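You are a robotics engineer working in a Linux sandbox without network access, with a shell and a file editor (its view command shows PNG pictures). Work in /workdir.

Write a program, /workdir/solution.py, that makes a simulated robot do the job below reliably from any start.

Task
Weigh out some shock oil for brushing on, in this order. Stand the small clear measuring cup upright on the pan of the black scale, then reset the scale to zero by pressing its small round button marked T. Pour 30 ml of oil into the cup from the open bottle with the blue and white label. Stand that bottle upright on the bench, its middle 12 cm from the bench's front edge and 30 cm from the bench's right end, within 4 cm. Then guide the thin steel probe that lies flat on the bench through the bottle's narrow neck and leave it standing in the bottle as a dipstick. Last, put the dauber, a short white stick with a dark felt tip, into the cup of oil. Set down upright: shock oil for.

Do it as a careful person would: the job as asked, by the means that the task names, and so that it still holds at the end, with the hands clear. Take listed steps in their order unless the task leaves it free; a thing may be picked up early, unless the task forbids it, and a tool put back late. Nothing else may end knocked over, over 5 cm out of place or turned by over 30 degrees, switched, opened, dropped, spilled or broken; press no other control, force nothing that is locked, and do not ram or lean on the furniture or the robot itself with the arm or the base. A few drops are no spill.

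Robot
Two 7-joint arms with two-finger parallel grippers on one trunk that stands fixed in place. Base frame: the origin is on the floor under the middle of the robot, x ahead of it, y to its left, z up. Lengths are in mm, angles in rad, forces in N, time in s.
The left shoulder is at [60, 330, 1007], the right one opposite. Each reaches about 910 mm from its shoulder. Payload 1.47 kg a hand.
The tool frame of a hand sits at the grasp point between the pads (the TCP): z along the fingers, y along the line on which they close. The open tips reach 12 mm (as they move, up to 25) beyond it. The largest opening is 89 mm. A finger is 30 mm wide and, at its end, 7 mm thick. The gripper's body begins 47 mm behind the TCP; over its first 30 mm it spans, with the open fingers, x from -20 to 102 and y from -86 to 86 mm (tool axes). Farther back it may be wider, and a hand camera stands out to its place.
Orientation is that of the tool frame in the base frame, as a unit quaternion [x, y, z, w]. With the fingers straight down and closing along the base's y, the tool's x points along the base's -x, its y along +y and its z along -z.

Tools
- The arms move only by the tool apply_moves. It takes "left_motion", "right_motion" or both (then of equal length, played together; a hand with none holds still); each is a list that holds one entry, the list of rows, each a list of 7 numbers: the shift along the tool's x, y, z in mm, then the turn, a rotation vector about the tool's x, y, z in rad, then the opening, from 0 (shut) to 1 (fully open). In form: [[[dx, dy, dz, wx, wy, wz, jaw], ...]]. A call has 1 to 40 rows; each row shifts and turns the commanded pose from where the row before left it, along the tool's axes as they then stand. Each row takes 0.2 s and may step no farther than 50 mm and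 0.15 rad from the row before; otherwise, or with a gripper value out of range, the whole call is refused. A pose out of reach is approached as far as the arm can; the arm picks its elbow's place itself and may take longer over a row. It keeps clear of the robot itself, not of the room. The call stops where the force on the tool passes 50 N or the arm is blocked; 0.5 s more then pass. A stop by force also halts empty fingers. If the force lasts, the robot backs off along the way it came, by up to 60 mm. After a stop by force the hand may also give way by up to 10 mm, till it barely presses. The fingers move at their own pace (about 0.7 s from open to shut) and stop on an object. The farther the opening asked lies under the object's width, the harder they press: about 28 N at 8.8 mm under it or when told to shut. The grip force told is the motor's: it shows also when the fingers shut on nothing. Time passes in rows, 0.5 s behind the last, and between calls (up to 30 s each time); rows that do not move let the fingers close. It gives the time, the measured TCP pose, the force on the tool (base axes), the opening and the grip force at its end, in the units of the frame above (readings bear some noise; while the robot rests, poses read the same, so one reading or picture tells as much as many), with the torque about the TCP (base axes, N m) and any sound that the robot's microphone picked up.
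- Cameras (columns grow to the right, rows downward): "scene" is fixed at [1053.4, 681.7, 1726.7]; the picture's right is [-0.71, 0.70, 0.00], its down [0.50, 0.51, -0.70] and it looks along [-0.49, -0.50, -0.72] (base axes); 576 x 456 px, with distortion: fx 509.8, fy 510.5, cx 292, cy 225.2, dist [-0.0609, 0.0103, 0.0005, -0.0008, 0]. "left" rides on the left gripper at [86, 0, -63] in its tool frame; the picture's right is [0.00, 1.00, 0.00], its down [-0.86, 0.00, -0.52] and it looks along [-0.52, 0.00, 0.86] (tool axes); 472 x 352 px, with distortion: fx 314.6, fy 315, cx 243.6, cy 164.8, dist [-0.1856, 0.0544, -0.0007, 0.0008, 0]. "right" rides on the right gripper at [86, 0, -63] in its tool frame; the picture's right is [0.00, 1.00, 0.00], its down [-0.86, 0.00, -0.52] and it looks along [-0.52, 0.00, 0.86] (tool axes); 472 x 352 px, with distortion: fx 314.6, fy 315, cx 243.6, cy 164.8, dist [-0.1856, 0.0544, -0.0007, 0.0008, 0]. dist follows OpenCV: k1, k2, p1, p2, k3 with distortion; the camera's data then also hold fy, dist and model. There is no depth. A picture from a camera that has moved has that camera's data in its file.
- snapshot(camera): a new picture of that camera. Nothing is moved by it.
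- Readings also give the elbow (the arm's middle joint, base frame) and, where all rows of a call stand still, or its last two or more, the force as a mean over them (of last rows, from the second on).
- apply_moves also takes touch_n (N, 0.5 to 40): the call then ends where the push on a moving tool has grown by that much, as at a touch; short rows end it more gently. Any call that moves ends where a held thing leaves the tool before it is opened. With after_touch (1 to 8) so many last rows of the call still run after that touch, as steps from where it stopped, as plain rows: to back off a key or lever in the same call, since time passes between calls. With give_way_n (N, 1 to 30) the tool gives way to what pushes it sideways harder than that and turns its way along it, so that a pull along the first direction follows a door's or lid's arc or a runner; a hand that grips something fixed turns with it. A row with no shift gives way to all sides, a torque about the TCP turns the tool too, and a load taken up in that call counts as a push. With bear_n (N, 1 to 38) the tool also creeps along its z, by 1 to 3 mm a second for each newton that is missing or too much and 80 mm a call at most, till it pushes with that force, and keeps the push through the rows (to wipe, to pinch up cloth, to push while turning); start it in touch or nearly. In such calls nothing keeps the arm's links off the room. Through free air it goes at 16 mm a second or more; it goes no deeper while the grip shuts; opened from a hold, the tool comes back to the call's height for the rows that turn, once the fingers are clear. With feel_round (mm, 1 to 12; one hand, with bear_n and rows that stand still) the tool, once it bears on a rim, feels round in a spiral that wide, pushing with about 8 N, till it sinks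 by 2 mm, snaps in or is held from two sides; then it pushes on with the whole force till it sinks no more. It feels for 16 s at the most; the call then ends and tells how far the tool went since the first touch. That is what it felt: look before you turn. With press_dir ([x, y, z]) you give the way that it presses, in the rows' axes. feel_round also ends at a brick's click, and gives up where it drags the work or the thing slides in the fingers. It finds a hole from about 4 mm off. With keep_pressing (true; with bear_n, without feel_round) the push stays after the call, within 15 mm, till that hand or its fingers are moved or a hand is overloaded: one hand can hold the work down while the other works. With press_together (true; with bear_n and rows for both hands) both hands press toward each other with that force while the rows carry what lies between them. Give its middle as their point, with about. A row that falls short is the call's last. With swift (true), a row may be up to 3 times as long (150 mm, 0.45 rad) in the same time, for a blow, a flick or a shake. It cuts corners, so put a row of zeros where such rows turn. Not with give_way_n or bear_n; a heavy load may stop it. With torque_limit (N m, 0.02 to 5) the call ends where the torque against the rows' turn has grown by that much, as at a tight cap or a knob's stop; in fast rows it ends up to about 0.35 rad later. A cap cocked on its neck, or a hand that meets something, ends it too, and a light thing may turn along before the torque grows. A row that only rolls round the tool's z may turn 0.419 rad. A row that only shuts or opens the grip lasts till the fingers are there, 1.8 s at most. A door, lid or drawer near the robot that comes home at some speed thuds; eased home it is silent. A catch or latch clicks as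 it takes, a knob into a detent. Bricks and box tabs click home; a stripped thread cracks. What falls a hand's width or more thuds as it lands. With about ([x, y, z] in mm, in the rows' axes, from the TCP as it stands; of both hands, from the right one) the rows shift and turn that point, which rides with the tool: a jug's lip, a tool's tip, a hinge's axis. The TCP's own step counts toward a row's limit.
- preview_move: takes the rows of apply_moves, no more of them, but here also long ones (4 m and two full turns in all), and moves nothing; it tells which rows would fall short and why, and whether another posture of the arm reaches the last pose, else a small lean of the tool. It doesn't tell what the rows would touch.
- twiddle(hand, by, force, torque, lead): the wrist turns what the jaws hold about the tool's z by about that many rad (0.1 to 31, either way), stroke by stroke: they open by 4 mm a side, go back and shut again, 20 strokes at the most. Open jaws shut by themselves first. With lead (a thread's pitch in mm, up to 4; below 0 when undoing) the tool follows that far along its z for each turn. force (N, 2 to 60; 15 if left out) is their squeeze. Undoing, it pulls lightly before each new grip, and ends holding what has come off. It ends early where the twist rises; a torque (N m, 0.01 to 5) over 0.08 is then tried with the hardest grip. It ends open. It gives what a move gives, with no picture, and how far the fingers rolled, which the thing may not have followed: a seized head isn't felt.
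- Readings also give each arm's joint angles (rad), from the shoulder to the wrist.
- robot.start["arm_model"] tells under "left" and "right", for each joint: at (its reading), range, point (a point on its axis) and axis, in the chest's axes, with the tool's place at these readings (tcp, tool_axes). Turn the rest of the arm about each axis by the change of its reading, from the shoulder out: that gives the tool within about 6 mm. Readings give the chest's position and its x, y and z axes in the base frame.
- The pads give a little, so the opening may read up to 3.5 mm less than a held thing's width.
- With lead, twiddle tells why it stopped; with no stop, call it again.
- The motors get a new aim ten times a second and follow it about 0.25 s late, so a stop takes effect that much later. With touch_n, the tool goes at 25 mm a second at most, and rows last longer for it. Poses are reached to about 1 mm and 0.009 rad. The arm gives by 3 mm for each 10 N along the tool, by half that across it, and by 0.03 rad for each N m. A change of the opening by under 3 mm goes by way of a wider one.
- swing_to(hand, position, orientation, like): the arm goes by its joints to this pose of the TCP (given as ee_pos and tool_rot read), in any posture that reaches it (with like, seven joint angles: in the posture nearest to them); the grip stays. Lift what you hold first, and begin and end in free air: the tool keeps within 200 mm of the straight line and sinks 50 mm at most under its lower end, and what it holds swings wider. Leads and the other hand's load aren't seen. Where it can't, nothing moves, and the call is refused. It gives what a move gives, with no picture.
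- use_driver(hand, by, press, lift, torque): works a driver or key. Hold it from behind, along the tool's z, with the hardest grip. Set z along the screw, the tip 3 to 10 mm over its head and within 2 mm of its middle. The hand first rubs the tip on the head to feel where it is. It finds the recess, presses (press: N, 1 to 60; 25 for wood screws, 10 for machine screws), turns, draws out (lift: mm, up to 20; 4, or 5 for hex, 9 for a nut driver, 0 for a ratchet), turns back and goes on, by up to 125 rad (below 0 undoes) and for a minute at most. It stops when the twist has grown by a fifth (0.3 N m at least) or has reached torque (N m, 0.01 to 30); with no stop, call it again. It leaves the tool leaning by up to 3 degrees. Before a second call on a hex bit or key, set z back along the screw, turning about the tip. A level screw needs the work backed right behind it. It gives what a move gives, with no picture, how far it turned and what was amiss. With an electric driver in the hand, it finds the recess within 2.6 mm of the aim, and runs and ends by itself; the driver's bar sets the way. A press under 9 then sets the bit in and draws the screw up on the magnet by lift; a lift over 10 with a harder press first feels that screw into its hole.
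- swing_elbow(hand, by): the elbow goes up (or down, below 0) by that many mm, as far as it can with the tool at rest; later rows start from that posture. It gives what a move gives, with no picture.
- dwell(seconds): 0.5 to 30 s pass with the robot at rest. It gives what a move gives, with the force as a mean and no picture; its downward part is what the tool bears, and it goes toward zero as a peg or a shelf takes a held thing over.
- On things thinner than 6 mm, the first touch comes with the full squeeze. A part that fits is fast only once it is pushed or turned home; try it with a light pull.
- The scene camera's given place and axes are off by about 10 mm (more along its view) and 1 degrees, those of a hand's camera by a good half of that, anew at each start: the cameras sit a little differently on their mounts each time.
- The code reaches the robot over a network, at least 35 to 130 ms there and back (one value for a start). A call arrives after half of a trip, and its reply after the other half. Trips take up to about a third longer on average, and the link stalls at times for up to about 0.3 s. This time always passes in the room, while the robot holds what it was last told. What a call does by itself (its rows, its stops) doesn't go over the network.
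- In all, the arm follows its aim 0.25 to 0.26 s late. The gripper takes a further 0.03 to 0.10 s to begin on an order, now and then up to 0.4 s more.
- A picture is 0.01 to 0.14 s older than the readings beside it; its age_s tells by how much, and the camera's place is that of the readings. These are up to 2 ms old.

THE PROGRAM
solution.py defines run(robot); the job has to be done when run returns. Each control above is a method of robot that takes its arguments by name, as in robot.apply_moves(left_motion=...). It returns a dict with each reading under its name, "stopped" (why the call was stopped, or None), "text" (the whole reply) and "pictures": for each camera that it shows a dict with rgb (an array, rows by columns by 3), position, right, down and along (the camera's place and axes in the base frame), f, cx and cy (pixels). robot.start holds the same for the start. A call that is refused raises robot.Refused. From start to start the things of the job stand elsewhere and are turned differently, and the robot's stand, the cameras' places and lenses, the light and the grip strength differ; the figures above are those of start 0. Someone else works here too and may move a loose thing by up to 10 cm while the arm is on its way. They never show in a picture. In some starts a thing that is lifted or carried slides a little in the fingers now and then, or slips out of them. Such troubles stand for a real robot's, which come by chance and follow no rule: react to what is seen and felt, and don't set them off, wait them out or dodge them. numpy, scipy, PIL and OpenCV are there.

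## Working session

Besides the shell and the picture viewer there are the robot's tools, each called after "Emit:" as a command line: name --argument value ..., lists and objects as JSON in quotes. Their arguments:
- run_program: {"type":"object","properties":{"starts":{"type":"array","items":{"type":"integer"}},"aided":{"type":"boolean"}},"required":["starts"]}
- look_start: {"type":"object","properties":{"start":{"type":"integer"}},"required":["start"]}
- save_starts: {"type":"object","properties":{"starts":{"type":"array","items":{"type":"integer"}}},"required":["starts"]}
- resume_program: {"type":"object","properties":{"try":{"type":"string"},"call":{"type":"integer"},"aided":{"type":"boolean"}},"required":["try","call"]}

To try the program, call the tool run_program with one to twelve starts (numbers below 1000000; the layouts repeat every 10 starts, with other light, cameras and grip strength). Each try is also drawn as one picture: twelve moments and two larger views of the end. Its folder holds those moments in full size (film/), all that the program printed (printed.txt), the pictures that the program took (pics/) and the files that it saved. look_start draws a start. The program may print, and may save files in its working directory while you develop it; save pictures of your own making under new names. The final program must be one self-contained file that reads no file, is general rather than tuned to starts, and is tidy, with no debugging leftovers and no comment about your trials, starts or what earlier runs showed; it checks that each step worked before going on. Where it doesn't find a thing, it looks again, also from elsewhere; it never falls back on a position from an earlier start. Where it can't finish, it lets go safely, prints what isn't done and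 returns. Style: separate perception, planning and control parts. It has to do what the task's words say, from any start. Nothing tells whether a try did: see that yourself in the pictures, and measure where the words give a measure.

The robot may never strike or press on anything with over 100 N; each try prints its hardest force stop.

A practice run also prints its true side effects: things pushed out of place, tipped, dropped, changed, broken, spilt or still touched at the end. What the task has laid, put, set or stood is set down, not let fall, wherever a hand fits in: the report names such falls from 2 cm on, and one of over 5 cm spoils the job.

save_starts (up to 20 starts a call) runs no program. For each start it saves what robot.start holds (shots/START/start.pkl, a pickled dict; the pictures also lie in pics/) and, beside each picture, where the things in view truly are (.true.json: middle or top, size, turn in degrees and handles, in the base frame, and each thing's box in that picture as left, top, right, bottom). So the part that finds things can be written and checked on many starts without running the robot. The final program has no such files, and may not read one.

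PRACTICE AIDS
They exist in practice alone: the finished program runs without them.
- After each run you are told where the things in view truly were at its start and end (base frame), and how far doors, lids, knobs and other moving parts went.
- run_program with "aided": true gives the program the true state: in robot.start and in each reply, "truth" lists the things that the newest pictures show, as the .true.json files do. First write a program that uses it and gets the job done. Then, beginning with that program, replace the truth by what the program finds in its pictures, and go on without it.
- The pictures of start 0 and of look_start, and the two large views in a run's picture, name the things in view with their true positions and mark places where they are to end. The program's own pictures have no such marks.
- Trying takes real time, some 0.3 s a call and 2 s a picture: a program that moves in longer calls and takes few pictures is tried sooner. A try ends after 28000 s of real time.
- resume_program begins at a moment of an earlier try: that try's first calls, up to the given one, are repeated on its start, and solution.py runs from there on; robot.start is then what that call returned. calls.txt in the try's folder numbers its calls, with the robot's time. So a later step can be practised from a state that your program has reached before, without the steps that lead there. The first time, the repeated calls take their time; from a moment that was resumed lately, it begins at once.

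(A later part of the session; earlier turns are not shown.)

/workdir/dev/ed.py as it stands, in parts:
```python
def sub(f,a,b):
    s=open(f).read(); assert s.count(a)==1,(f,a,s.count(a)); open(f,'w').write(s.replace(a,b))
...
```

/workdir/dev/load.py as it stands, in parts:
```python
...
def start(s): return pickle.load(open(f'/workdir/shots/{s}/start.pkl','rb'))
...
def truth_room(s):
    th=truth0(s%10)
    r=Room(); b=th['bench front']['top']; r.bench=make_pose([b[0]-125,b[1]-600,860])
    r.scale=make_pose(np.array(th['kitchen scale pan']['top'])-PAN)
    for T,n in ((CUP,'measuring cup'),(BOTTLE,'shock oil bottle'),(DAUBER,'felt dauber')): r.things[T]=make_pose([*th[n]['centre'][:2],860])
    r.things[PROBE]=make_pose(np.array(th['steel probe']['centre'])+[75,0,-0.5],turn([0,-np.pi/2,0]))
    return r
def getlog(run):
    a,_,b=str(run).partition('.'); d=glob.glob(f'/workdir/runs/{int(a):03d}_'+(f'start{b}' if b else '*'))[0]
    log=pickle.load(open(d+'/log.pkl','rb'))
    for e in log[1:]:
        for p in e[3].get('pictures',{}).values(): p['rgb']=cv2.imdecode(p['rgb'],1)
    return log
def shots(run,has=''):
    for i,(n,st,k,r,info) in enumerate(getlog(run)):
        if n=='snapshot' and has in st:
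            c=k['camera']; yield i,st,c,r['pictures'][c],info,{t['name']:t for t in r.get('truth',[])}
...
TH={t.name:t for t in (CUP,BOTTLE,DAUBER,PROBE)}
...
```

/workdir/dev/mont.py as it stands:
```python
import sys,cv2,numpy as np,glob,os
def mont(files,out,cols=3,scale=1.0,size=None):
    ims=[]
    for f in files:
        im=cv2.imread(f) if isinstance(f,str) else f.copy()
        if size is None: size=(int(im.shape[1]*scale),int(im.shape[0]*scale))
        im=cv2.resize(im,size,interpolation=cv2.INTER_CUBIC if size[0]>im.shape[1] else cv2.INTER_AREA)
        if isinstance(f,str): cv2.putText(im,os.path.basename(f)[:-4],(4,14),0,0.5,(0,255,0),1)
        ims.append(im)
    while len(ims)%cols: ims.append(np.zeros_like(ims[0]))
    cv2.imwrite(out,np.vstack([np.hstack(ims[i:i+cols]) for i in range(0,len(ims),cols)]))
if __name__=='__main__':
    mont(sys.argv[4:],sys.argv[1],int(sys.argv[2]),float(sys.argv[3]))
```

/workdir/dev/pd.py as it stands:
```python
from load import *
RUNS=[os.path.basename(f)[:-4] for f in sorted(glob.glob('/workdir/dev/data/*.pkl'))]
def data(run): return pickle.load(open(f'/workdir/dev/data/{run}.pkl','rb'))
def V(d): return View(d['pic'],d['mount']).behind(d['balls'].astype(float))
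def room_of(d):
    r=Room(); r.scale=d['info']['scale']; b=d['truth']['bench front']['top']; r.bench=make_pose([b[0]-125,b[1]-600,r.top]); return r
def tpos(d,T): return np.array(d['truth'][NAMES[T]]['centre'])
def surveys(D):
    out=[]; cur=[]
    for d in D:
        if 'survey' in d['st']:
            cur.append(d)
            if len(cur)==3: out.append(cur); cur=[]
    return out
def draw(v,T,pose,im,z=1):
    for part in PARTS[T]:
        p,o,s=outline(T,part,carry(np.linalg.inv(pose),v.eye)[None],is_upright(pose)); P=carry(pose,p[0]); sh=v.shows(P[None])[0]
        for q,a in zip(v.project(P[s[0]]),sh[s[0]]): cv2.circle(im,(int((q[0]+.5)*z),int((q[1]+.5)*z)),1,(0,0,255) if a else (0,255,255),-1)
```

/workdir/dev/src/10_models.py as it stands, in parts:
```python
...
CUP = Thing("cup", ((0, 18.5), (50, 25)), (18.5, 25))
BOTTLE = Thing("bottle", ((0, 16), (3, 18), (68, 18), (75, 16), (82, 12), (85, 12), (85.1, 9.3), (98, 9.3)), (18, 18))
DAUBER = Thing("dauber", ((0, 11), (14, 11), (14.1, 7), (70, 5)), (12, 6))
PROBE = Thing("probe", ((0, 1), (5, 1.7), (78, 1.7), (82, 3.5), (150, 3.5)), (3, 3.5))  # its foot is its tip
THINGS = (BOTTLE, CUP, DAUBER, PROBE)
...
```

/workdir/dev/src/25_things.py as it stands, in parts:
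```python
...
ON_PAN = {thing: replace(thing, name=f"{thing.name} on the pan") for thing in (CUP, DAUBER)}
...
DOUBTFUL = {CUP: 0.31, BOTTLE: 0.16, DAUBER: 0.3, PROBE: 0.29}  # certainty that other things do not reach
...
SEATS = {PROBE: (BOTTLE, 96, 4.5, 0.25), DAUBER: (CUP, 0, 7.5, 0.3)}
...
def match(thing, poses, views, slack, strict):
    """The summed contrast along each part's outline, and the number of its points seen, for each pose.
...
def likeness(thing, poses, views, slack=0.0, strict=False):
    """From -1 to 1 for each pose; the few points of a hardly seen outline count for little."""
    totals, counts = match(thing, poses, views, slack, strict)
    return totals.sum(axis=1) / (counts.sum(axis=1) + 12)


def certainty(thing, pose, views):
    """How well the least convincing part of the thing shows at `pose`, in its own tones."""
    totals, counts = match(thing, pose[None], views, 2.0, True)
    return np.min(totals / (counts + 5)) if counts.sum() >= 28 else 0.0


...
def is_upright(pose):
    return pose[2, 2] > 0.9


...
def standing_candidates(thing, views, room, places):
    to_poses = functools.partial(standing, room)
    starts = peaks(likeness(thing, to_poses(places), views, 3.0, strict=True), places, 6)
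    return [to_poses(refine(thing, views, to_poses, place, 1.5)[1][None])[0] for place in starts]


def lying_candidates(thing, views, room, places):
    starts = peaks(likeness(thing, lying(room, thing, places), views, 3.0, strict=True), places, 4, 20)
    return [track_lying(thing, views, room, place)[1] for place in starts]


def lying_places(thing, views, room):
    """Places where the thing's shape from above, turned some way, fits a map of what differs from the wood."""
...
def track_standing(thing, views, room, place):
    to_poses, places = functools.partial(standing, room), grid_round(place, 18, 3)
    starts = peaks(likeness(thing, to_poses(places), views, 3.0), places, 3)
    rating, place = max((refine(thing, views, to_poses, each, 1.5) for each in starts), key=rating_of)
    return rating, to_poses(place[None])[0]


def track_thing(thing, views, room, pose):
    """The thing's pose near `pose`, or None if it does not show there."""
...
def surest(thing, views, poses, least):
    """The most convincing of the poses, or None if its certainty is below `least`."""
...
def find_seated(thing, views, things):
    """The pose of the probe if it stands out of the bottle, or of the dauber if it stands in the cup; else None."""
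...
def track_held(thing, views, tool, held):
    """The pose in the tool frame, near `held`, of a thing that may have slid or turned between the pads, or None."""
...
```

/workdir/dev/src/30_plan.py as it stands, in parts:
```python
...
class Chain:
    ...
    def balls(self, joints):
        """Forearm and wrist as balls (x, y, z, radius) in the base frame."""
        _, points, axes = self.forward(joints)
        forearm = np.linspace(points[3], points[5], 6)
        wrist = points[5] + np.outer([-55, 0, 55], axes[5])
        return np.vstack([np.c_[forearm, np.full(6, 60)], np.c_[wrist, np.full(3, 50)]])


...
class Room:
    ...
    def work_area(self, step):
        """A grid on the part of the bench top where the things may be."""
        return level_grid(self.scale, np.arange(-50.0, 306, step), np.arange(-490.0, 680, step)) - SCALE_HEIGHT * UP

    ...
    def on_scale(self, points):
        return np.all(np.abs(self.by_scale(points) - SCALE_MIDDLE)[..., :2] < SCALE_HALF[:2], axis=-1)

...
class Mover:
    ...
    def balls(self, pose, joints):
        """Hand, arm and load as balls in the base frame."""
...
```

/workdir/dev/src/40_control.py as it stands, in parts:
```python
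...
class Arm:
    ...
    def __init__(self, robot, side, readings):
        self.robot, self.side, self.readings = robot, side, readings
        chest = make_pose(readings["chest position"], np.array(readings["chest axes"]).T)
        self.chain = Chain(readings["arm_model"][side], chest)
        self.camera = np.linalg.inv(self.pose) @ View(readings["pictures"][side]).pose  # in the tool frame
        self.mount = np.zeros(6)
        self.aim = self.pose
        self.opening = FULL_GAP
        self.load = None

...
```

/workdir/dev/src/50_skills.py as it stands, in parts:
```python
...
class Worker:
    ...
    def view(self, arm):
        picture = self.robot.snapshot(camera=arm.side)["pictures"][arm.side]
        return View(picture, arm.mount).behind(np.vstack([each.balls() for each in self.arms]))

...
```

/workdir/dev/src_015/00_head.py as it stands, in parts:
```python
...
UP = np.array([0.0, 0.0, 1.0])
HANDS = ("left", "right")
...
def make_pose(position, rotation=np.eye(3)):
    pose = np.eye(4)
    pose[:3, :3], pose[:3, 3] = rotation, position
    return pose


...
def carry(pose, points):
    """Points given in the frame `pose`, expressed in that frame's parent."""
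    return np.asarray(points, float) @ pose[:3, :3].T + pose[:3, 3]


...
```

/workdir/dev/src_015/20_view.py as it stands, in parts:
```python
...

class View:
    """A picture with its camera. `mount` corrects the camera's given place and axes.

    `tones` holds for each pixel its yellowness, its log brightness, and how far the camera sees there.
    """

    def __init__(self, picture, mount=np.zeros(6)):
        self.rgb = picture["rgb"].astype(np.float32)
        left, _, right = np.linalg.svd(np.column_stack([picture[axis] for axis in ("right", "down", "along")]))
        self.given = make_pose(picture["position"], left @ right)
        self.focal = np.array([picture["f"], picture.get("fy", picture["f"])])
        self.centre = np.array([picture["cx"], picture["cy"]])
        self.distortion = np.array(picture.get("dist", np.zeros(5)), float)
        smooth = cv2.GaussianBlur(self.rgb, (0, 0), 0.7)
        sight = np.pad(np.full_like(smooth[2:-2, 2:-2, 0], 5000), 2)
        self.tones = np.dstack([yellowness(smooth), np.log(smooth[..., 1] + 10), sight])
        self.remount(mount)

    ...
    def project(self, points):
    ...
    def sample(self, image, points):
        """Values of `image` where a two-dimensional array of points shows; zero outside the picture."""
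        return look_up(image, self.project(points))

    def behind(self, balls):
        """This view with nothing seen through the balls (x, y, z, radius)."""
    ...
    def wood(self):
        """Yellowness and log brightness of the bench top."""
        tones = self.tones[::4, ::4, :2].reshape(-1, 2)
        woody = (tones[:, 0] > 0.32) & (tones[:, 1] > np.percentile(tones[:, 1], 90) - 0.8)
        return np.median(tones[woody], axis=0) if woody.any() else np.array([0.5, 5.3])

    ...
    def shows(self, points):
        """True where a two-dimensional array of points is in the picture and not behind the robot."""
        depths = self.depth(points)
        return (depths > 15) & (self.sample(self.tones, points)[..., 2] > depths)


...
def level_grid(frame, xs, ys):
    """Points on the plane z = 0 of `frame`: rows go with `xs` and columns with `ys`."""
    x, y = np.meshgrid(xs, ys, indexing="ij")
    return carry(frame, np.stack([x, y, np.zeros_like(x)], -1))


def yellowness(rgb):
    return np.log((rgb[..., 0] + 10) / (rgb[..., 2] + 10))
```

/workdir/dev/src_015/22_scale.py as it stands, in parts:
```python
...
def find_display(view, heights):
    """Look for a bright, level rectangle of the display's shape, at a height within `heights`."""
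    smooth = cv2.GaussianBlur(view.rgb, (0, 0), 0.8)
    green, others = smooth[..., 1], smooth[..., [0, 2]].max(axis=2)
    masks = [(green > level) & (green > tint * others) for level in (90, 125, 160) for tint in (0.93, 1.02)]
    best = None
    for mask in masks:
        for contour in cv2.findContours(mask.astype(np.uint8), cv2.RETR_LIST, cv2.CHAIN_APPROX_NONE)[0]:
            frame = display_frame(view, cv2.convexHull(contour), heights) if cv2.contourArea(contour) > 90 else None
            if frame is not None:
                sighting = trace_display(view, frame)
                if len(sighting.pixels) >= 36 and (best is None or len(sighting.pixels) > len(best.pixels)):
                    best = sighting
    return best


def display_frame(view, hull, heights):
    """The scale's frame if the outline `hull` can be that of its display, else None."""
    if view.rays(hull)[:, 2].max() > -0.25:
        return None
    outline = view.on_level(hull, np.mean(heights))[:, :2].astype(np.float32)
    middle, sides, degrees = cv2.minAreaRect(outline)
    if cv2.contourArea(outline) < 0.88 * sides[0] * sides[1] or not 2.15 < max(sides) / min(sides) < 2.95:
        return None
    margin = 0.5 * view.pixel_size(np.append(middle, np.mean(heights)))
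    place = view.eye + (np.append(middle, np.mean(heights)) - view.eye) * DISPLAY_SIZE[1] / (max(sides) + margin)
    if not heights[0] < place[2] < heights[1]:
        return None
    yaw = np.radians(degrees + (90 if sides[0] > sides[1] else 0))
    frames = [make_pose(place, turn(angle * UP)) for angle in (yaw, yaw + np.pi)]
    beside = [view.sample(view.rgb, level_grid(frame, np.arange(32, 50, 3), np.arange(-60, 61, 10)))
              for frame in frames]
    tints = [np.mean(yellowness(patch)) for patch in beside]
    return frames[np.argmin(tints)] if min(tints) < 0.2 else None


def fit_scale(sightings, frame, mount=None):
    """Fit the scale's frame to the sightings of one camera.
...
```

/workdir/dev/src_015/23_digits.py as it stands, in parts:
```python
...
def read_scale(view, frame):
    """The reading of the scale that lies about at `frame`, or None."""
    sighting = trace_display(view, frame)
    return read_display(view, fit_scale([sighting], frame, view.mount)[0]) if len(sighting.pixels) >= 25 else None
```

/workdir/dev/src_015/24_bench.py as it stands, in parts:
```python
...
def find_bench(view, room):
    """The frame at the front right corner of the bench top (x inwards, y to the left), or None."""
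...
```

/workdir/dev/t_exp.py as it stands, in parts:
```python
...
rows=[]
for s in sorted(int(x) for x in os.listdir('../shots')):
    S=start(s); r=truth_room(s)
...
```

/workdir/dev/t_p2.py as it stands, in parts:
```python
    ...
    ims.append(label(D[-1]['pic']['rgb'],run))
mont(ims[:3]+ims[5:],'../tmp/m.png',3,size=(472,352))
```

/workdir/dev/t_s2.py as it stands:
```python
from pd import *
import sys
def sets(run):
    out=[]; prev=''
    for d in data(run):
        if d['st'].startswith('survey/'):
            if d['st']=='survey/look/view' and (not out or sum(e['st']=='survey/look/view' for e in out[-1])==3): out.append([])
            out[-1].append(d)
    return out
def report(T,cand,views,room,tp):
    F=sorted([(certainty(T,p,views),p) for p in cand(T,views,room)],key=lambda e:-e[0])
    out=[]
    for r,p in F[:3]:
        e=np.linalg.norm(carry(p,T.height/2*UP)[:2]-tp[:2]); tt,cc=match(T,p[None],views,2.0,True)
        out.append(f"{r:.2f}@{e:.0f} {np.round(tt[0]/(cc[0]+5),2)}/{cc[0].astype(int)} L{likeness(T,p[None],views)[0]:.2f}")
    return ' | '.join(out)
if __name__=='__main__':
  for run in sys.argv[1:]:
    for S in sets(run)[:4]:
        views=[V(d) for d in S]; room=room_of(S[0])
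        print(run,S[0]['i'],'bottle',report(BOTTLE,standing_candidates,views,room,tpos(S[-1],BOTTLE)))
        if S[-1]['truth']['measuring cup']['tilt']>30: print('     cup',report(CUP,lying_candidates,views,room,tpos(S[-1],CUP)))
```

View /workdir/tmp/m.png

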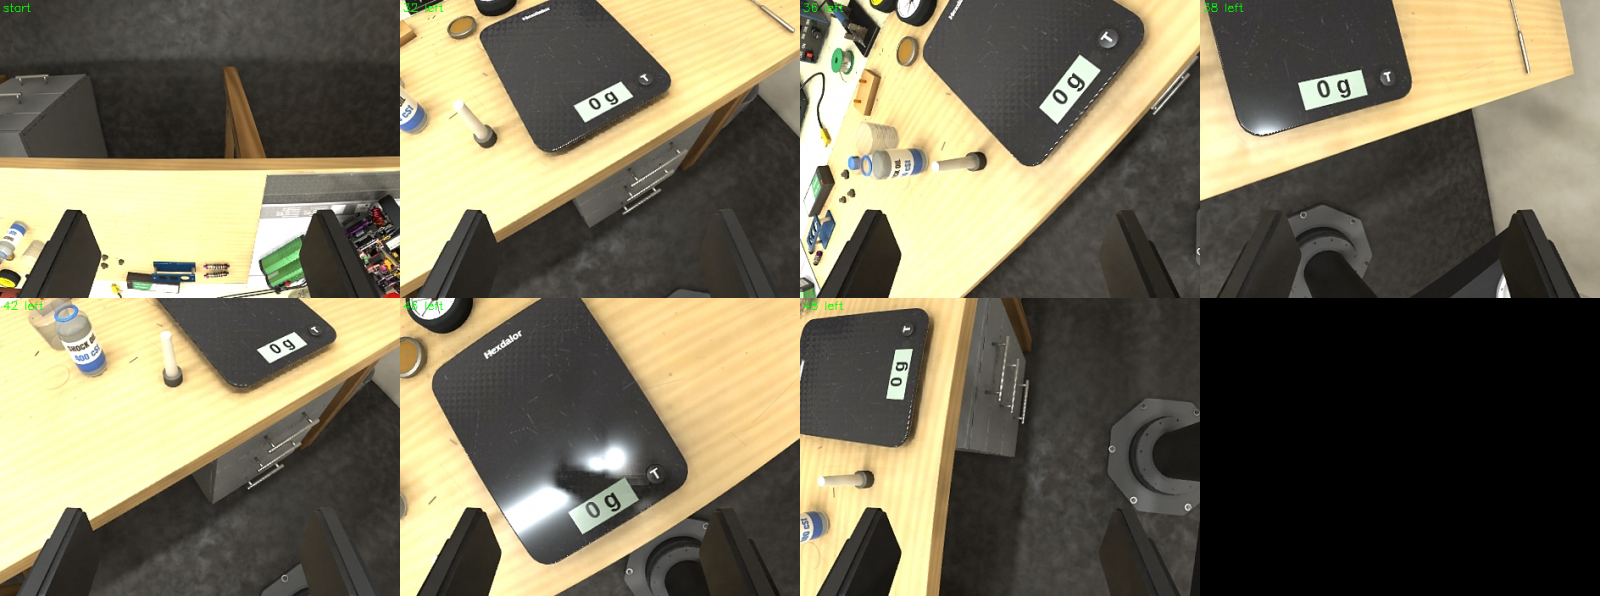

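```bash
cd /workdir/dev; cat > t_all.py <<'EOF'
from pd import *
import sys
cv2.setNumThreads(1)
def degrade(rgb,mode,level):
    a=rgb.astype(np.float32); rng=np.random.default_rng(0)
    for m in mode.split('+'):
        if m=='bright': a*=175/level
        if m=='burnt': a*=212/level
        if m=='dark': a=a*72/level+rng.normal(0,1.5,a.shape)
        if m=='warm': a*=[1.13,1.02,0.9]
        if m=='cool': a*=[0.92,1.0,1.1]
        if m=='blur': a=cv2.GaussianBlur(a,(0,0),1.1)+rng.normal(0,1.2,a.shape)
        if m=='grain': a=a+rng.normal(0,6,a.shape)
    return np.clip(a,0,255).round().astype(np.uint8)
def test(run,mode,parts):
    D=data(run); cal=list(shots(run,'calibrate')); out=[]
    level={c:np.mean([np.percentile(p['rgb'][...,2],85) for i,st,cc,p,info,T in cal if cc==c][:6]) for c in HANDS}
    pic=lambda p,c:{**p,'rgb':degrade(p['rgb'],mode,level[c])}
    W=lambda d:View(pic(d['pic'],d['cam']),d['mount']).behind(d['balls'].astype(float))
    off=lambda T,p,d:np.linalg.norm(carry(p,T.height/2*UP)-tpos(d,T))
    room=room_of(D[0])
    if 'c' in parts:
        for c in HANDS:
            S=[find_display(View(pic(p,c)),(758,958)) for i,st,cc,p,info,T in cal if cc==c]; n=len(S); S=[s for s in S if s]
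            if len(S)>=3:
                f,m,mis=fit_scale(S,room.scale); m0=next(d['mount'] for d in D if d['cam']==c)
                out.append(f'cal {len(S)}/{n} {mis:.2f} dm{np.linalg.norm((m-m0)[:3]):.1f}')
            else: out.append(f'cal {len(S)}/{n} FAIL')
    if 's' in parts:
        S=D[:4]; views=[W(d) for d in S]; b=find_bench(views[2],room); out.append('bench '+('FAIL' if b is None else f'{np.linalg.norm((b-room.bench)[:2,3]):.0f}'))
        for T in THINGS:
            poses=lying_candidates(T,views,room,lying_places(T,views,room))+([] if T is PROBE else standing_candidates(T,views,room,room.work_area(4).reshape(-1,3)[:,:2]))
            p=surest(T,views,poses,-1); c=certainty(T,p,views); ok=c>DOUBTFUL[T]; e=off(T,p,S[-1]); bad=max([certainty(T,q,views) for q in poses if off(T,q,S[-1])>35]+[0])
            out.append(f"{T.name[:3]} {c:.2f}{'' if ok else '?'}{'' if e<6 and is_upright(p)==(T is not PROBE) else f'@{e:.0f}!'}({bad:.2f})")
            if ok: views=[v.behind(T.balls(p)) for v in views]
    if 't' in parts:
        res={}
        def note(k,r,e): res.setdefault(k,[]).append((r,e))
        for n,d in enumerate(D):
            st=d['st']; info=d['info']; things={TH[k]:p for k,p in info['things'].items()}
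            T=next((t for k,t in (('stand_cup',CUP),('pour',BOTTLE),('stand_bottle',BOTTLE),('stand_probe',PROBE),('put_dauber',DAUBER),('reset',CUP)) if st.startswith(k)),None)
            if T is None: continue
            v=W(d)
            def track(T,views):
                p=track_thing(T,views,room,things[T]); looks=ON_PAN.get(T,T) if room.on_scale(things[T][:3,3]) else T
                note('t'+T.name[:3]+'*'*(looks is not T),0 if p is None else likeness(looks,p[None],views,0.4)[0],99 if p is None else off(T,p,d))
            def held(T,views):
                (h,(_,pose,_)),=info['load'].items(); p=track_held(T,views,info['pose'][h],pose)
                note('h'+T.name[:3],0 if p is None else likeness(T,(info['pose'][h]@p)[None],views,0.4)[0],99 if p is None else off(T,info['pose'][h]@p,d))
            if 'reach_for' in st or st=='stand_bottle/view' and not info['load']: track(T,[v])
            elif 'look_at_scale' in st or st.startswith('pour') and d['cam'] not in info['load']:
                g=read_scale(v,room.scale); note('read',0 if g is None else 1,0 if g==read_scale(V(d),room.scale) else 99)
                if 'tilt' not in st and T is not DAUBER: track(CUP,[v])
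            elif st=='stand_probe_in_bottle/look/view':
                if D[n-1]['st']==st: track(BOTTLE,[W(D[n-1]),v]); held(PROBE,[W(D[n-1]),v])
            elif st=='put_dauber_in_cup/look/view': track(CUP,[v]); held(DAUBER,[v,W(D[n+1])])
            elif d['cam'] in info['load'] and T is not DAUBER: held(T,[v])
            if st=='stand_probe_in_bottle/view' or T is DAUBER and 'look_at_scale' in st:
                track(SEATS[T][0],[v]); p=find_seated(T,[v],things); note('seat'+T.name[0],p is not None,99 if p is None else 0)
        out+=[f"{k} {min(r for r,e in x):.2f}/{max(e for r,e in x):.0f}" if k[0] in 'th' else f'{k} BAD{sum(e>0 for r,e in x)}/{len(x)}' for k,x in res.items() if k[0] in 'th' or any(e for r,e in x)]
    print(run,mode,*out,sep='  ',flush=True)
if __name__=='__main__':
    from multiprocessing import Pool
    with Pool(2) as P: P.starmap(test,[(r,m,sys.argv[1]) for m in sys.argv[2].split(',') for r in sys.argv[3:]],chunksize=1)
EOF
export OMP_NUM_THREADS=1 OPENBLAS_NUM_THREADS=1; time python t_all.py cst none,bright,burnt,warm,dark,blur 20.18 20.21
```

```text
20.18  none  cal 6/6 0.16 dm0.1  cal 6/6 0.12 dm0.2  bench 2  bot 0.45(0.00)  cup 0.39(0.22)  dau 0.30?(0.15)  pro 0.34(0.20)  tcup 0.44/1  hcup 0.37/1  tcup* 0.36/3  tbot 0.39/1  hbot 0.10/2  tpro 0.37/2  hpro 0.45/1  tdau 0.28/1  hdau 0.22/1
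20.21  none  cal 6/6 0.14 dm0.0  cal 6/6 0.12 dm0.1  bench 3  bot 0.37(0.00)  cup 0.34(0.30)  dau 0.48(0.23)  pro 0.37(0.19)  tcup 0.41/1  hcup 0.33/1  tcup* 0.41/3  tbot 0.35/1  hbot 0.21/2  tpro 0.40/2  hpro 0.48/1  tdau 0.29/1  hdau 0.32/2
20.18  bright  cal 6/6 0.18 dm0.2  cal 6/6 0.17 dm1.0  bench 3  bot 0.41(0.00)  cup 0.24?@523!(0.25)  dau 0.06?@314!(0.11)  pro 0.24?@26!(0.22)  tcup 0.36/1  hcup 0.38/1  tcup* 0.33/3  tbot 0.40/1  hbot 0.10/3  tpro 0.38/2  hpro 0.46/1  tdau 0.27/1  hdau 0.31/2
20.21  bright  cal 6/6 0.14 dm0.1  cal 6/6 0.17 dm0.9  bench 3  bot 0.34(0.00)  cup 0.22?@83!(0.27)  dau 0.24?(0.16)  pro 0.30(0.23)  tcup 0.36/1  hcup 0.34/1  tcup* 0.36/3  tbot 0.35/1  hbot 0.22/1  tpro 0.40/2  hpro 0.48/1  tdau 0.30/1  hdau 0.32/2
20.18  burnt  cal 6/6 0.22 dm0.4  cal 6/6 0.47 dm5.2  bench FAIL  bot 0.06?(0.00)  cup 0.29?@485!(0.29)  dau 0.21?@378!(0.21)  pro 0.29?@257!(0.29)  tcup 0.38/1  hcup 0.29/1  read BAD1/9  tcup* 0.31/3  tbot 0.37/1  hbot 0.09/3  tpro 0.37/3  hpro 0.45/1  tdau 0.26/1  hdau 0.29/3
20.21  burnt  cal 6/6 0.19 dm0.3  cal 5/6 0.20 dm1.8  bench FAIL  bot 0.35(0.03)  cup 0.09?@408!(0.10)  dau 0.26?(0.21)  pro 0.30@226!(0.30)  tcup 0.34/1  hcup 0.35/5  tcup* 0.36/3  tbot 0.31/2  hbot 0.21/7  tpro 0.41/2  hpro 0.48/1  tdau 0.25/1  hdau 0.30/2
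20.18  warm  cal 1/6 FAIL  cal 0/6 FAIL  bench 4  bot 0.45(0.00)  cup 0.10?@527!(0.20)  dau 0.30?(0.17)  pro 0.34(0.20)  tcup 0.44/0  hcup 0.37/1  tcup* 0.36/3  tbot 0.39/1  hbot 0.10/2  tpro 0.37/2  hpro 0.45/1  tdau 0.28/1  hdau 0.31/2
20.21  warm  cal 1/6 FAIL  cal 2/6 FAIL  bench 3  bot 0.37(0.00)  cup 0.39(0.30)  dau 0.48(0.23)  pro 0.37(0.00)  tcup 0.41/1  hcup 0.33/1  tcup* 0.39/3  tbot 0.35/1  hbot 0.22/1  tpro 0.39/2  hpro 0.48/1  tdau 0.29/1  hdau 0.32/2
20.18  dark  cal 5/6 0.17 dm0.5  cal 5/6 0.16 dm1.4  bench 5  bot 0.43(0.00)  cup 0.38(0.21)  dau 0.35(0.21)  pro 0.39(0.20)  tcup 0.42/1  hcup 0.36/1  tcup* 0.36/3  tbot 0.39/1  hbot 0.27/2  tpro 0.35/2  hpro 0.44/1  tdau 0.27/1  hdau 0.21/1
20.21  dark  cal 5/6 0.14 dm0.7  cal 5/6 0.16 dm0.6  bench 3  bot 0.36(0.00)  cup 0.37(0.30)  dau 0.48(0.22)  pro 0.39(0.18)  tcup 0.39/1  hcup 0.32/1  tcup* 0.41/3  tbot 0.34/1  hbot 0.21/2  tpro 0.37/2  hpro 0.47/1  tdau 0.28/0  hdau 0.31/2
20.18  blur  cal 6/6 0.16 dm0.1  cal 6/6 0.17 dm0.1  bench 2  bot 0.42(0.00)  cup 0.39(0.20)  dau 0.37(0.20)  pro 0.36(0.20)  tcup 0.40/1  hcup 0.36/1  read BAD1/9  tcup* 0.34/3  tbot 0.36/1  hbot 0.13/2  tpro 0.35/2  hpro 0.43/1  tdau 0.25/1  hdau 0.23/1
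20.21  blur  cal 6/6 0.16 dm0.1  cal 6/6 0.15 dm0.2  bench 3  bot 0.33(0.00)  cup 0.37(0.30)  dau 0.46(0.21)  pro 0.35(0.00)  tcup 0.37/1  hcup 0.31/1  tcup* 0.38/3  tbot 0.32/1  hbot 0.21/1  tpro 0.37/3  hpro 0.43/1  tdau 0.27/0  hdau 0.23/1
real	4m32.254s
user	8m29.378s
sys	0m10.226s
```

```bash
cd /workdir/dev; cat > t_wb.py <<'EOF'
from load import *
rows=[]
for s in sorted(int(x) for x in os.listdir('../shots')):
    S=start(s); r=truth_room(s)
    for c in ('left','right','scene'):
        v=View(S['pictures'][c]); g=level_grid(r.bench,np.arange(10.,250,4),np.arange(20.,1100,4)); sh=v.shows(g); rgb=v.sample(v.rgb,g)[sh]
        rgb=rgb[(rgb[:,0]>70)&(rgb[:,0]>rgb[:,2]*1.1)]
        if len(rgb)<100: continue
        m=np.median(rgb,axis=0); a=cv2.blur(v.rgb,(5,5))[::4,::4].reshape(-1,3); d=a[a[:,1]<np.percentile(a[:,1],40)]; d=d[d[:,1]>15]
        cast=np.median(d/d[:,1:2],axis=0)
        rows.append((s,'lrs'.index(c[0]),m[0],*np.log(m/m[2])[:2],*np.log(m/cast/(m/cast)[2])[:2],*cast))
R=np.array(rows)
for k in (0,1,2):
    Q=R[(R[:,1]==k)&(R[:,2]<248)]; print(k,len(Q),'raw',Q[:,3:5].mean(0),Q[:,3:5].std(0),'bal',Q[:,5:7].mean(0),Q[:,5:7].std(0).round(3),Q[:,5:7].min(0),Q[:,5:7].max(0),'cast',Q[:,7:].mean(0))
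print(R[np.isin(R[:,0],(128,159,171,195,108))&(R[:,1]<2)])
EOF
python t_wb.py
```

```text
0 97 raw [0.54 0.37] [0.05 0.03] bal [0.31 0.22] [0.02 0.01] [0.25 0.18] [0.36 0.24] cast [1.08 1.   0.86]
1 113 raw [0.56 0.39] [0.06 0.03] bal [0.36 0.25] [0.02 0.01] [0.3  0.23] [0.41 0.28] cast [1.07 1.   0.87]
2 117 raw [0.5  0.34] [0.06 0.04] bal [0.32 0.22] [0.05 0.03] [0.25 0.16] [0.41 0.29] cast [1.06 1.   0.89]
[[108.     0.   249.19   0.36   0.3    0.13   0.17   1.1    1.     0.87]
 [108.     1.   199.22   0.56   0.39   0.39   0.27   1.05   1.     0.88]
 [128.     0.   207.91   0.61   0.42   0.29   0.21   1.12   1.     0.81]
 [128.     1.   236.67   0.78   0.49   0.32   0.24   1.24   1.     0.78]
 [159.     0.   222.56   0.56   0.39   0.31   0.22   1.08   1.     0.84]
 [159.     1.   239.75   0.76   0.46   0.3    0.23   1.26   1.     0.8 ]
 [171.     0.   221.94   0.63   0.42   0.27   0.2    1.15   1.     0.8 ]
 [171.     1.   253.65   0.67   0.51   0.24   0.22   1.16   1.     0.75]
 [195.     0.   219.21   0.44   0.34   0.35   0.24   0.99   1.     0.9 ]
 [195.     1.   216.72   0.57   0.41   0.37   0.26   1.05   1.     0.86]]
```

```bash
cd /workdir/dev; python - <<'EOF'
from ed import *
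f='src/20_view.py'
sub(f,'''class View:
    """A picture with its camera. `mount` corrects the camera's given place and axes.

    `tones` holds for each pixel its yellowness, its log brightness, and how far the camera sees there.
    """

    def __init__(self, picture, mount=np.zeros(6)):
        self.rgb = picture["rgb"].astype(np.float32)
''','''GREY_TINT = np.array([1.07, 1.0, 0.87])  # of grey things in the room's warm light
WOOD_TINT = np.array([1.18, 1.0, 0.69])
WOOD_YELLOWNESS = 0.32                   # the least that the bench top has


def yellowness(rgb):
    return np.log((rgb[..., 0] + 10) / (rgb[..., 2] + 10))


def white_balance(picture):
    """Gains that take out the camera's colour cast, going by the dark greys of the floor and the fingers."""
    colours = cv2.blur(picture["rgb"].astype(np.float32), (5, 5)).reshape(-1, 3) + 0.1
    darkest, lightest = np.percentile(colours[:, 1], [5, 40])
    greys = colours[(colours[:, 1] >= darkest) & (colours[:, 1] <= lightest)]
    return np.float32(GREY_TINT / np.median(greys / greys[:, 1:2], axis=0))


def restore_highlights(rgb, burnt):
    """Work out burnt-out red and green from blue: as for wood where blue is like the wood's, else as for white."""
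    red, green, blue = np.moveaxis(rgb + 0.1, -1, 0)
    woody = (yellowness(rgb) > WOOD_YELLOWNESS) & (green > 0.45 * np.percentile(green, 90)) | (burnt[..., 1] > 0.5)
    usual = np.median(blue[woody]) if woody.any() else 255
    tint = np.interp(blue / usual, (1.1, 1.3), (WOOD_TINT[2], GREY_TINT[2]))
    green = green + burnt[..., 1] * np.maximum(blue / tint - green, 0)
    tint = np.interp(blue / green, (WOOD_TINT[2], GREY_TINT[2]), (WOOD_TINT[0], GREY_TINT[0]))
    red = red + burnt[..., 0] * np.maximum(green * tint - red, 0)
    return np.float32(np.dstack([red, green, blue]))


class View:
    """A picture with its camera. `mount` corrects the camera's given place and axes, `balance` its colours.

    `tones` holds for each pixel its yellowness, its log brightness, and how far the camera sees there.
    """

    def __init__(self, picture, mount=np.zeros(6), balance=None):
        balance = white_balance(picture) if balance is None else balance
        self.rgb = picture["rgb"] * balance
''')
sub(f,'''        smooth = cv2.GaussianBlur(self.rgb, (0, 0), 0.7)
''','''        smooth = cv2.GaussianBlur(self.rgb, (0, 0), 0.7)
        smooth = restore_highlights(smooth, np.clip((smooth / balance - 244) / 8, 0, 1))
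''')
sub(f,'(tones[:, 0] > 0.32)','(tones[:, 0] > WOOD_YELLOWNESS)')
s=open(f).read(); i=s.rindex('\n\ndef yellowness'); open(f,'w').write(s[:i]+'\n')
sub('src/22_scale.py','''    masks = [(green > level) & (green > tint * others) for level in (90, 125, 160) for tint in (0.93, 1.02)]
''','''    levels = np.minimum(np.exp(view.wood[1]) * np.array([0.45, 0.62, 0.8]), 235)
    masks = [(green > level) & (green > tint * others) for level in levels for tint in (0.85, 0.95, 1.02)]
''')
sub('src/22_scale.py','min(tints) < 0.2 ','min(tints) < 0.25 ')
sub('src/40_control.py','''        self.mount = np.zeros(6)
''','''        self.mount = np.zeros(6)
        self.balance = white_balance(readings["pictures"][side])
''')
sub('src/50_skills.py','View(picture, arm.mount)','View(picture, arm.mount, arm.balance)')
sub('t_all.py',"    W=lambda d:View(pic(d['pic'],d['cam']),d['mount'])","    S0=getlog(run)[0][3]['pictures']; bal={c:white_balance(pic(S0[c],c)) for c in HANDS}\n    W=lambda d:View(pic(d['pic'],d['cam']),d['mount'],bal[d['cam']])")
sub('t_all.py',"View(pic(p,c))","View(pic(p,c),balance=bal[c])")
sub('t_all.py',"degrade(p['rgb'],mode,level[c])","degrade(p['rgb'],'none' if mode[-1] in 'LR' and mode[-1]!=c[0].upper() else mode.rstrip('LR'),level[c])")
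sub('pd.py',"View(d['pic'],d['mount'])","View(d['pic'],d['mount'],np.ones(3,np.float32))")
EOF
tail -12 src/20_view.py; export OMP_NUM_THREADS=1 OPENBLAS_NUM_THREADS=1;  python t_all.py cs none 20.27 20.22; time python t_all.py cs none,bright,burnt,warm,dark,cool 20.18 20.21
```

```text
def look_up(image, pixels):
    pixels = pixels.astype(np.float32)
    return cv2.remap(image, pixels[..., 0], pixels[..., 1], cv2.INTER_LINEAR)


def level_grid(frame, xs, ys):
    """Points on the plane z = 0 of `frame`: rows go with `xs` and columns with `ys`."""
    x, y = np.meshgrid(xs, ys, indexing="ij")
    return carry(frame, np.stack([x, y, np.zeros_like(x)], -1))

20.27  none  cal 6/6 0.17 dm0.1  cal 6/6 0.14 dm0.0  bench 4  bot 0.31(0.00)  cup 0.42(0.23)  dau 0.34(0.17)  pro 0.39(0.21)
20.22  none  cal 6/6 0.14 dm0.0  cal 6/6 0.16 dm0.0  bench 5  bot 0.41(0.00)  cup 0.24?@122!(0.24)  dau 0.37(0.22)  pro 0.36(0.00)
20.21  none  cal 6/6 0.14 dm0.1  cal 6/6 0.14 dm0.1  bench 3  bot 0.37(0.00)  cup 0.40(0.30)  dau 0.48(0.22)  pro 0.37(0.23)
20.18  none  cal 6/6 0.16 dm0.1  cal 6/6 0.13 dm0.1  bench 2  bot 0.45(0.00)  cup 0.40(0.22)  dau 0.32(0.16)  pro 0.34(0.20)
20.18  bright  cal 6/6 0.18 dm0.2  cal 6/6 0.17 dm0.9  bench 2  bot 0.45(0.00)  cup 0.35(0.25)  dau 0.37(0.11)  pro 0.35(0.22)
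20.21  bright  cal 6/6 0.14 dm0.0  cal 6/6 0.17 dm0.9  bench 3  bot 0.38(0.00)  cup 0.36(0.32)  dau 0.48(0.18)  pro 0.36(0.23)
20.18  burnt  cal 6/6 0.23 dm0.5  cal 6/6 0.61 dm9.7  bench 4  bot 0.21(0.00)  cup 0.31?@160!(0.31)  dau 0.14?@483!(0.14)  pro 0.27?(0.00)
20.21  burnt  cal 6/6 0.18 dm0.3  cal 5/6 0.19 dm1.9  bench 3  bot 0.11?(0.00)  cup 0.20?@273!(0.24)  dau 0.07?(0.06)  pro 0.33(0.00)
20.18  warm  cal 6/6 0.16 dm0.1  cal 6/6 0.13 dm0.0  bench 2  bot 0.45(0.00)  cup 0.34(0.22)  dau 0.30?(0.20)  pro 0.35(0.21)
20.21  warm  cal 6/6 0.14 dm0.0  cal 6/6 0.13 dm0.1  bench 3  bot 0.37(0.00)  cup 0.35(0.30)  dau 0.48(0.22)  pro 0.37(0.00)
20.21  dark  cal 6/6 0.14 dm0.1  cal 6/6 0.15 dm0.2  bench 3  bot 0.36(0.00)  cup 0.37(0.30)  dau 0.48(0.22)  pro 0.39(0.18)
20.18  dark  cal 6/6 0.16 dm0.1  cal 6/6 0.18 dm0.1  bench 5  bot 0.43(0.00)  cup 0.38(0.21)  dau 0.37(0.21)  pro 0.39(0.20)
20.18  cool  cal 6/6 0.16 dm0.1  cal 6/6 0.13 dm0.1  bench 2  bot 0.45(0.00)  cup 0.39(0.21)  dau 0.30?(0.16)  pro 0.34(0.22)
20.21  cool  cal 6/6 0.14 dm0.1  cal 6/6 0.14 dm0.1  bench 3  bot 0.37(0.00)  cup 0.40(0.28)  dau 0.48(0.22)  pro 0.37(0.23)
real	3m9.977s
user	5m52.618s
sys	0m13.352s
```

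```bash
cd /workdir/dev; cat > t_cup.py <<'EOF'
from t_s2 import *
from multiprocessing import Pool
cv2.setNumThreads(1)
def crop(v,p,T,txt,z=3,h=45):
    c=v.project(carry(p,T.height/2*UP)); im=cv2.resize(np.clip(v.rgb,0,255).astype(np.uint8)[...,::-1],None,fx=z,fy=z,interpolation=cv2.INTER_CUBIC); draw(v,T,p,im,z)
    im=cv2.getRectSubPix(im,(2*h*z,2*h*z),tuple(map(float,(c+.5)*z))); im=cv2.resize(im,(200,200),interpolation=cv2.INTER_AREA); cv2.putText(im,txt,(2,12),0,0.42,(0,255,0),1); return im
def one(run):
    S=sets(run)[0]; views=[V(d) for d in S]; room=room_of(S[0]); T=CUP; tp=tpos(S[-1],T)
    b=make_pose([*tpos(S[-1],BOTTLE)[:2],room.top]); views=[v.behind(BOTTLE.balls(b)) for v in views]
    poses=lying_candidates(T,views,room,lying_places(T,views,room))+standing_candidates(T,views,room,room.work_area(4).reshape(-1,3)[:,:2])
    bad=max([p for p in poses if np.linalg.norm(carry(p,25*UP)-tp)>35],key=lambda p:certainty(T,p,views))
    good=track_standing(T,views,room,tp)[1]; out=[]
    near=min(np.linalg.norm(carry(p,25*UP)-tp) for p in poses if is_upright(p))
    for nm,p in (('T',good),('F',bad)):
        vs=sorted(views,key=lambda v:-match(T,p[None],[v],2,True)[1].sum())
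        out.append(crop(vs[0],p,T,f'{run} {nm} {certainty(T,p,views):.2f}'+(f' n{near:.0f}' if nm=='T' else ' s' if is_upright(p) else ' l')))
        if nm=='T': out.append(crop(vs[1],p,T,f'{[round(float(certainty(T,p,[v])),2) for v in vs[:3]]}'))
    return out
if __name__=='__main__':
    with Pool(2) as P: ims=sum(P.map(one,sys.argv[1:]),[])
    mont(ims,'../tmp/m.png',9,size=(200,200))
EOF
export OMP_NUM_THREADS=1 OPENBLAS_NUM_THREADS=1; python t_cup.py 20.18 20.19 20.20 20.21 20.22 20.27 19.0 19.2 17.1 17.3 14.9 12.5
```

```text
(no output)
```

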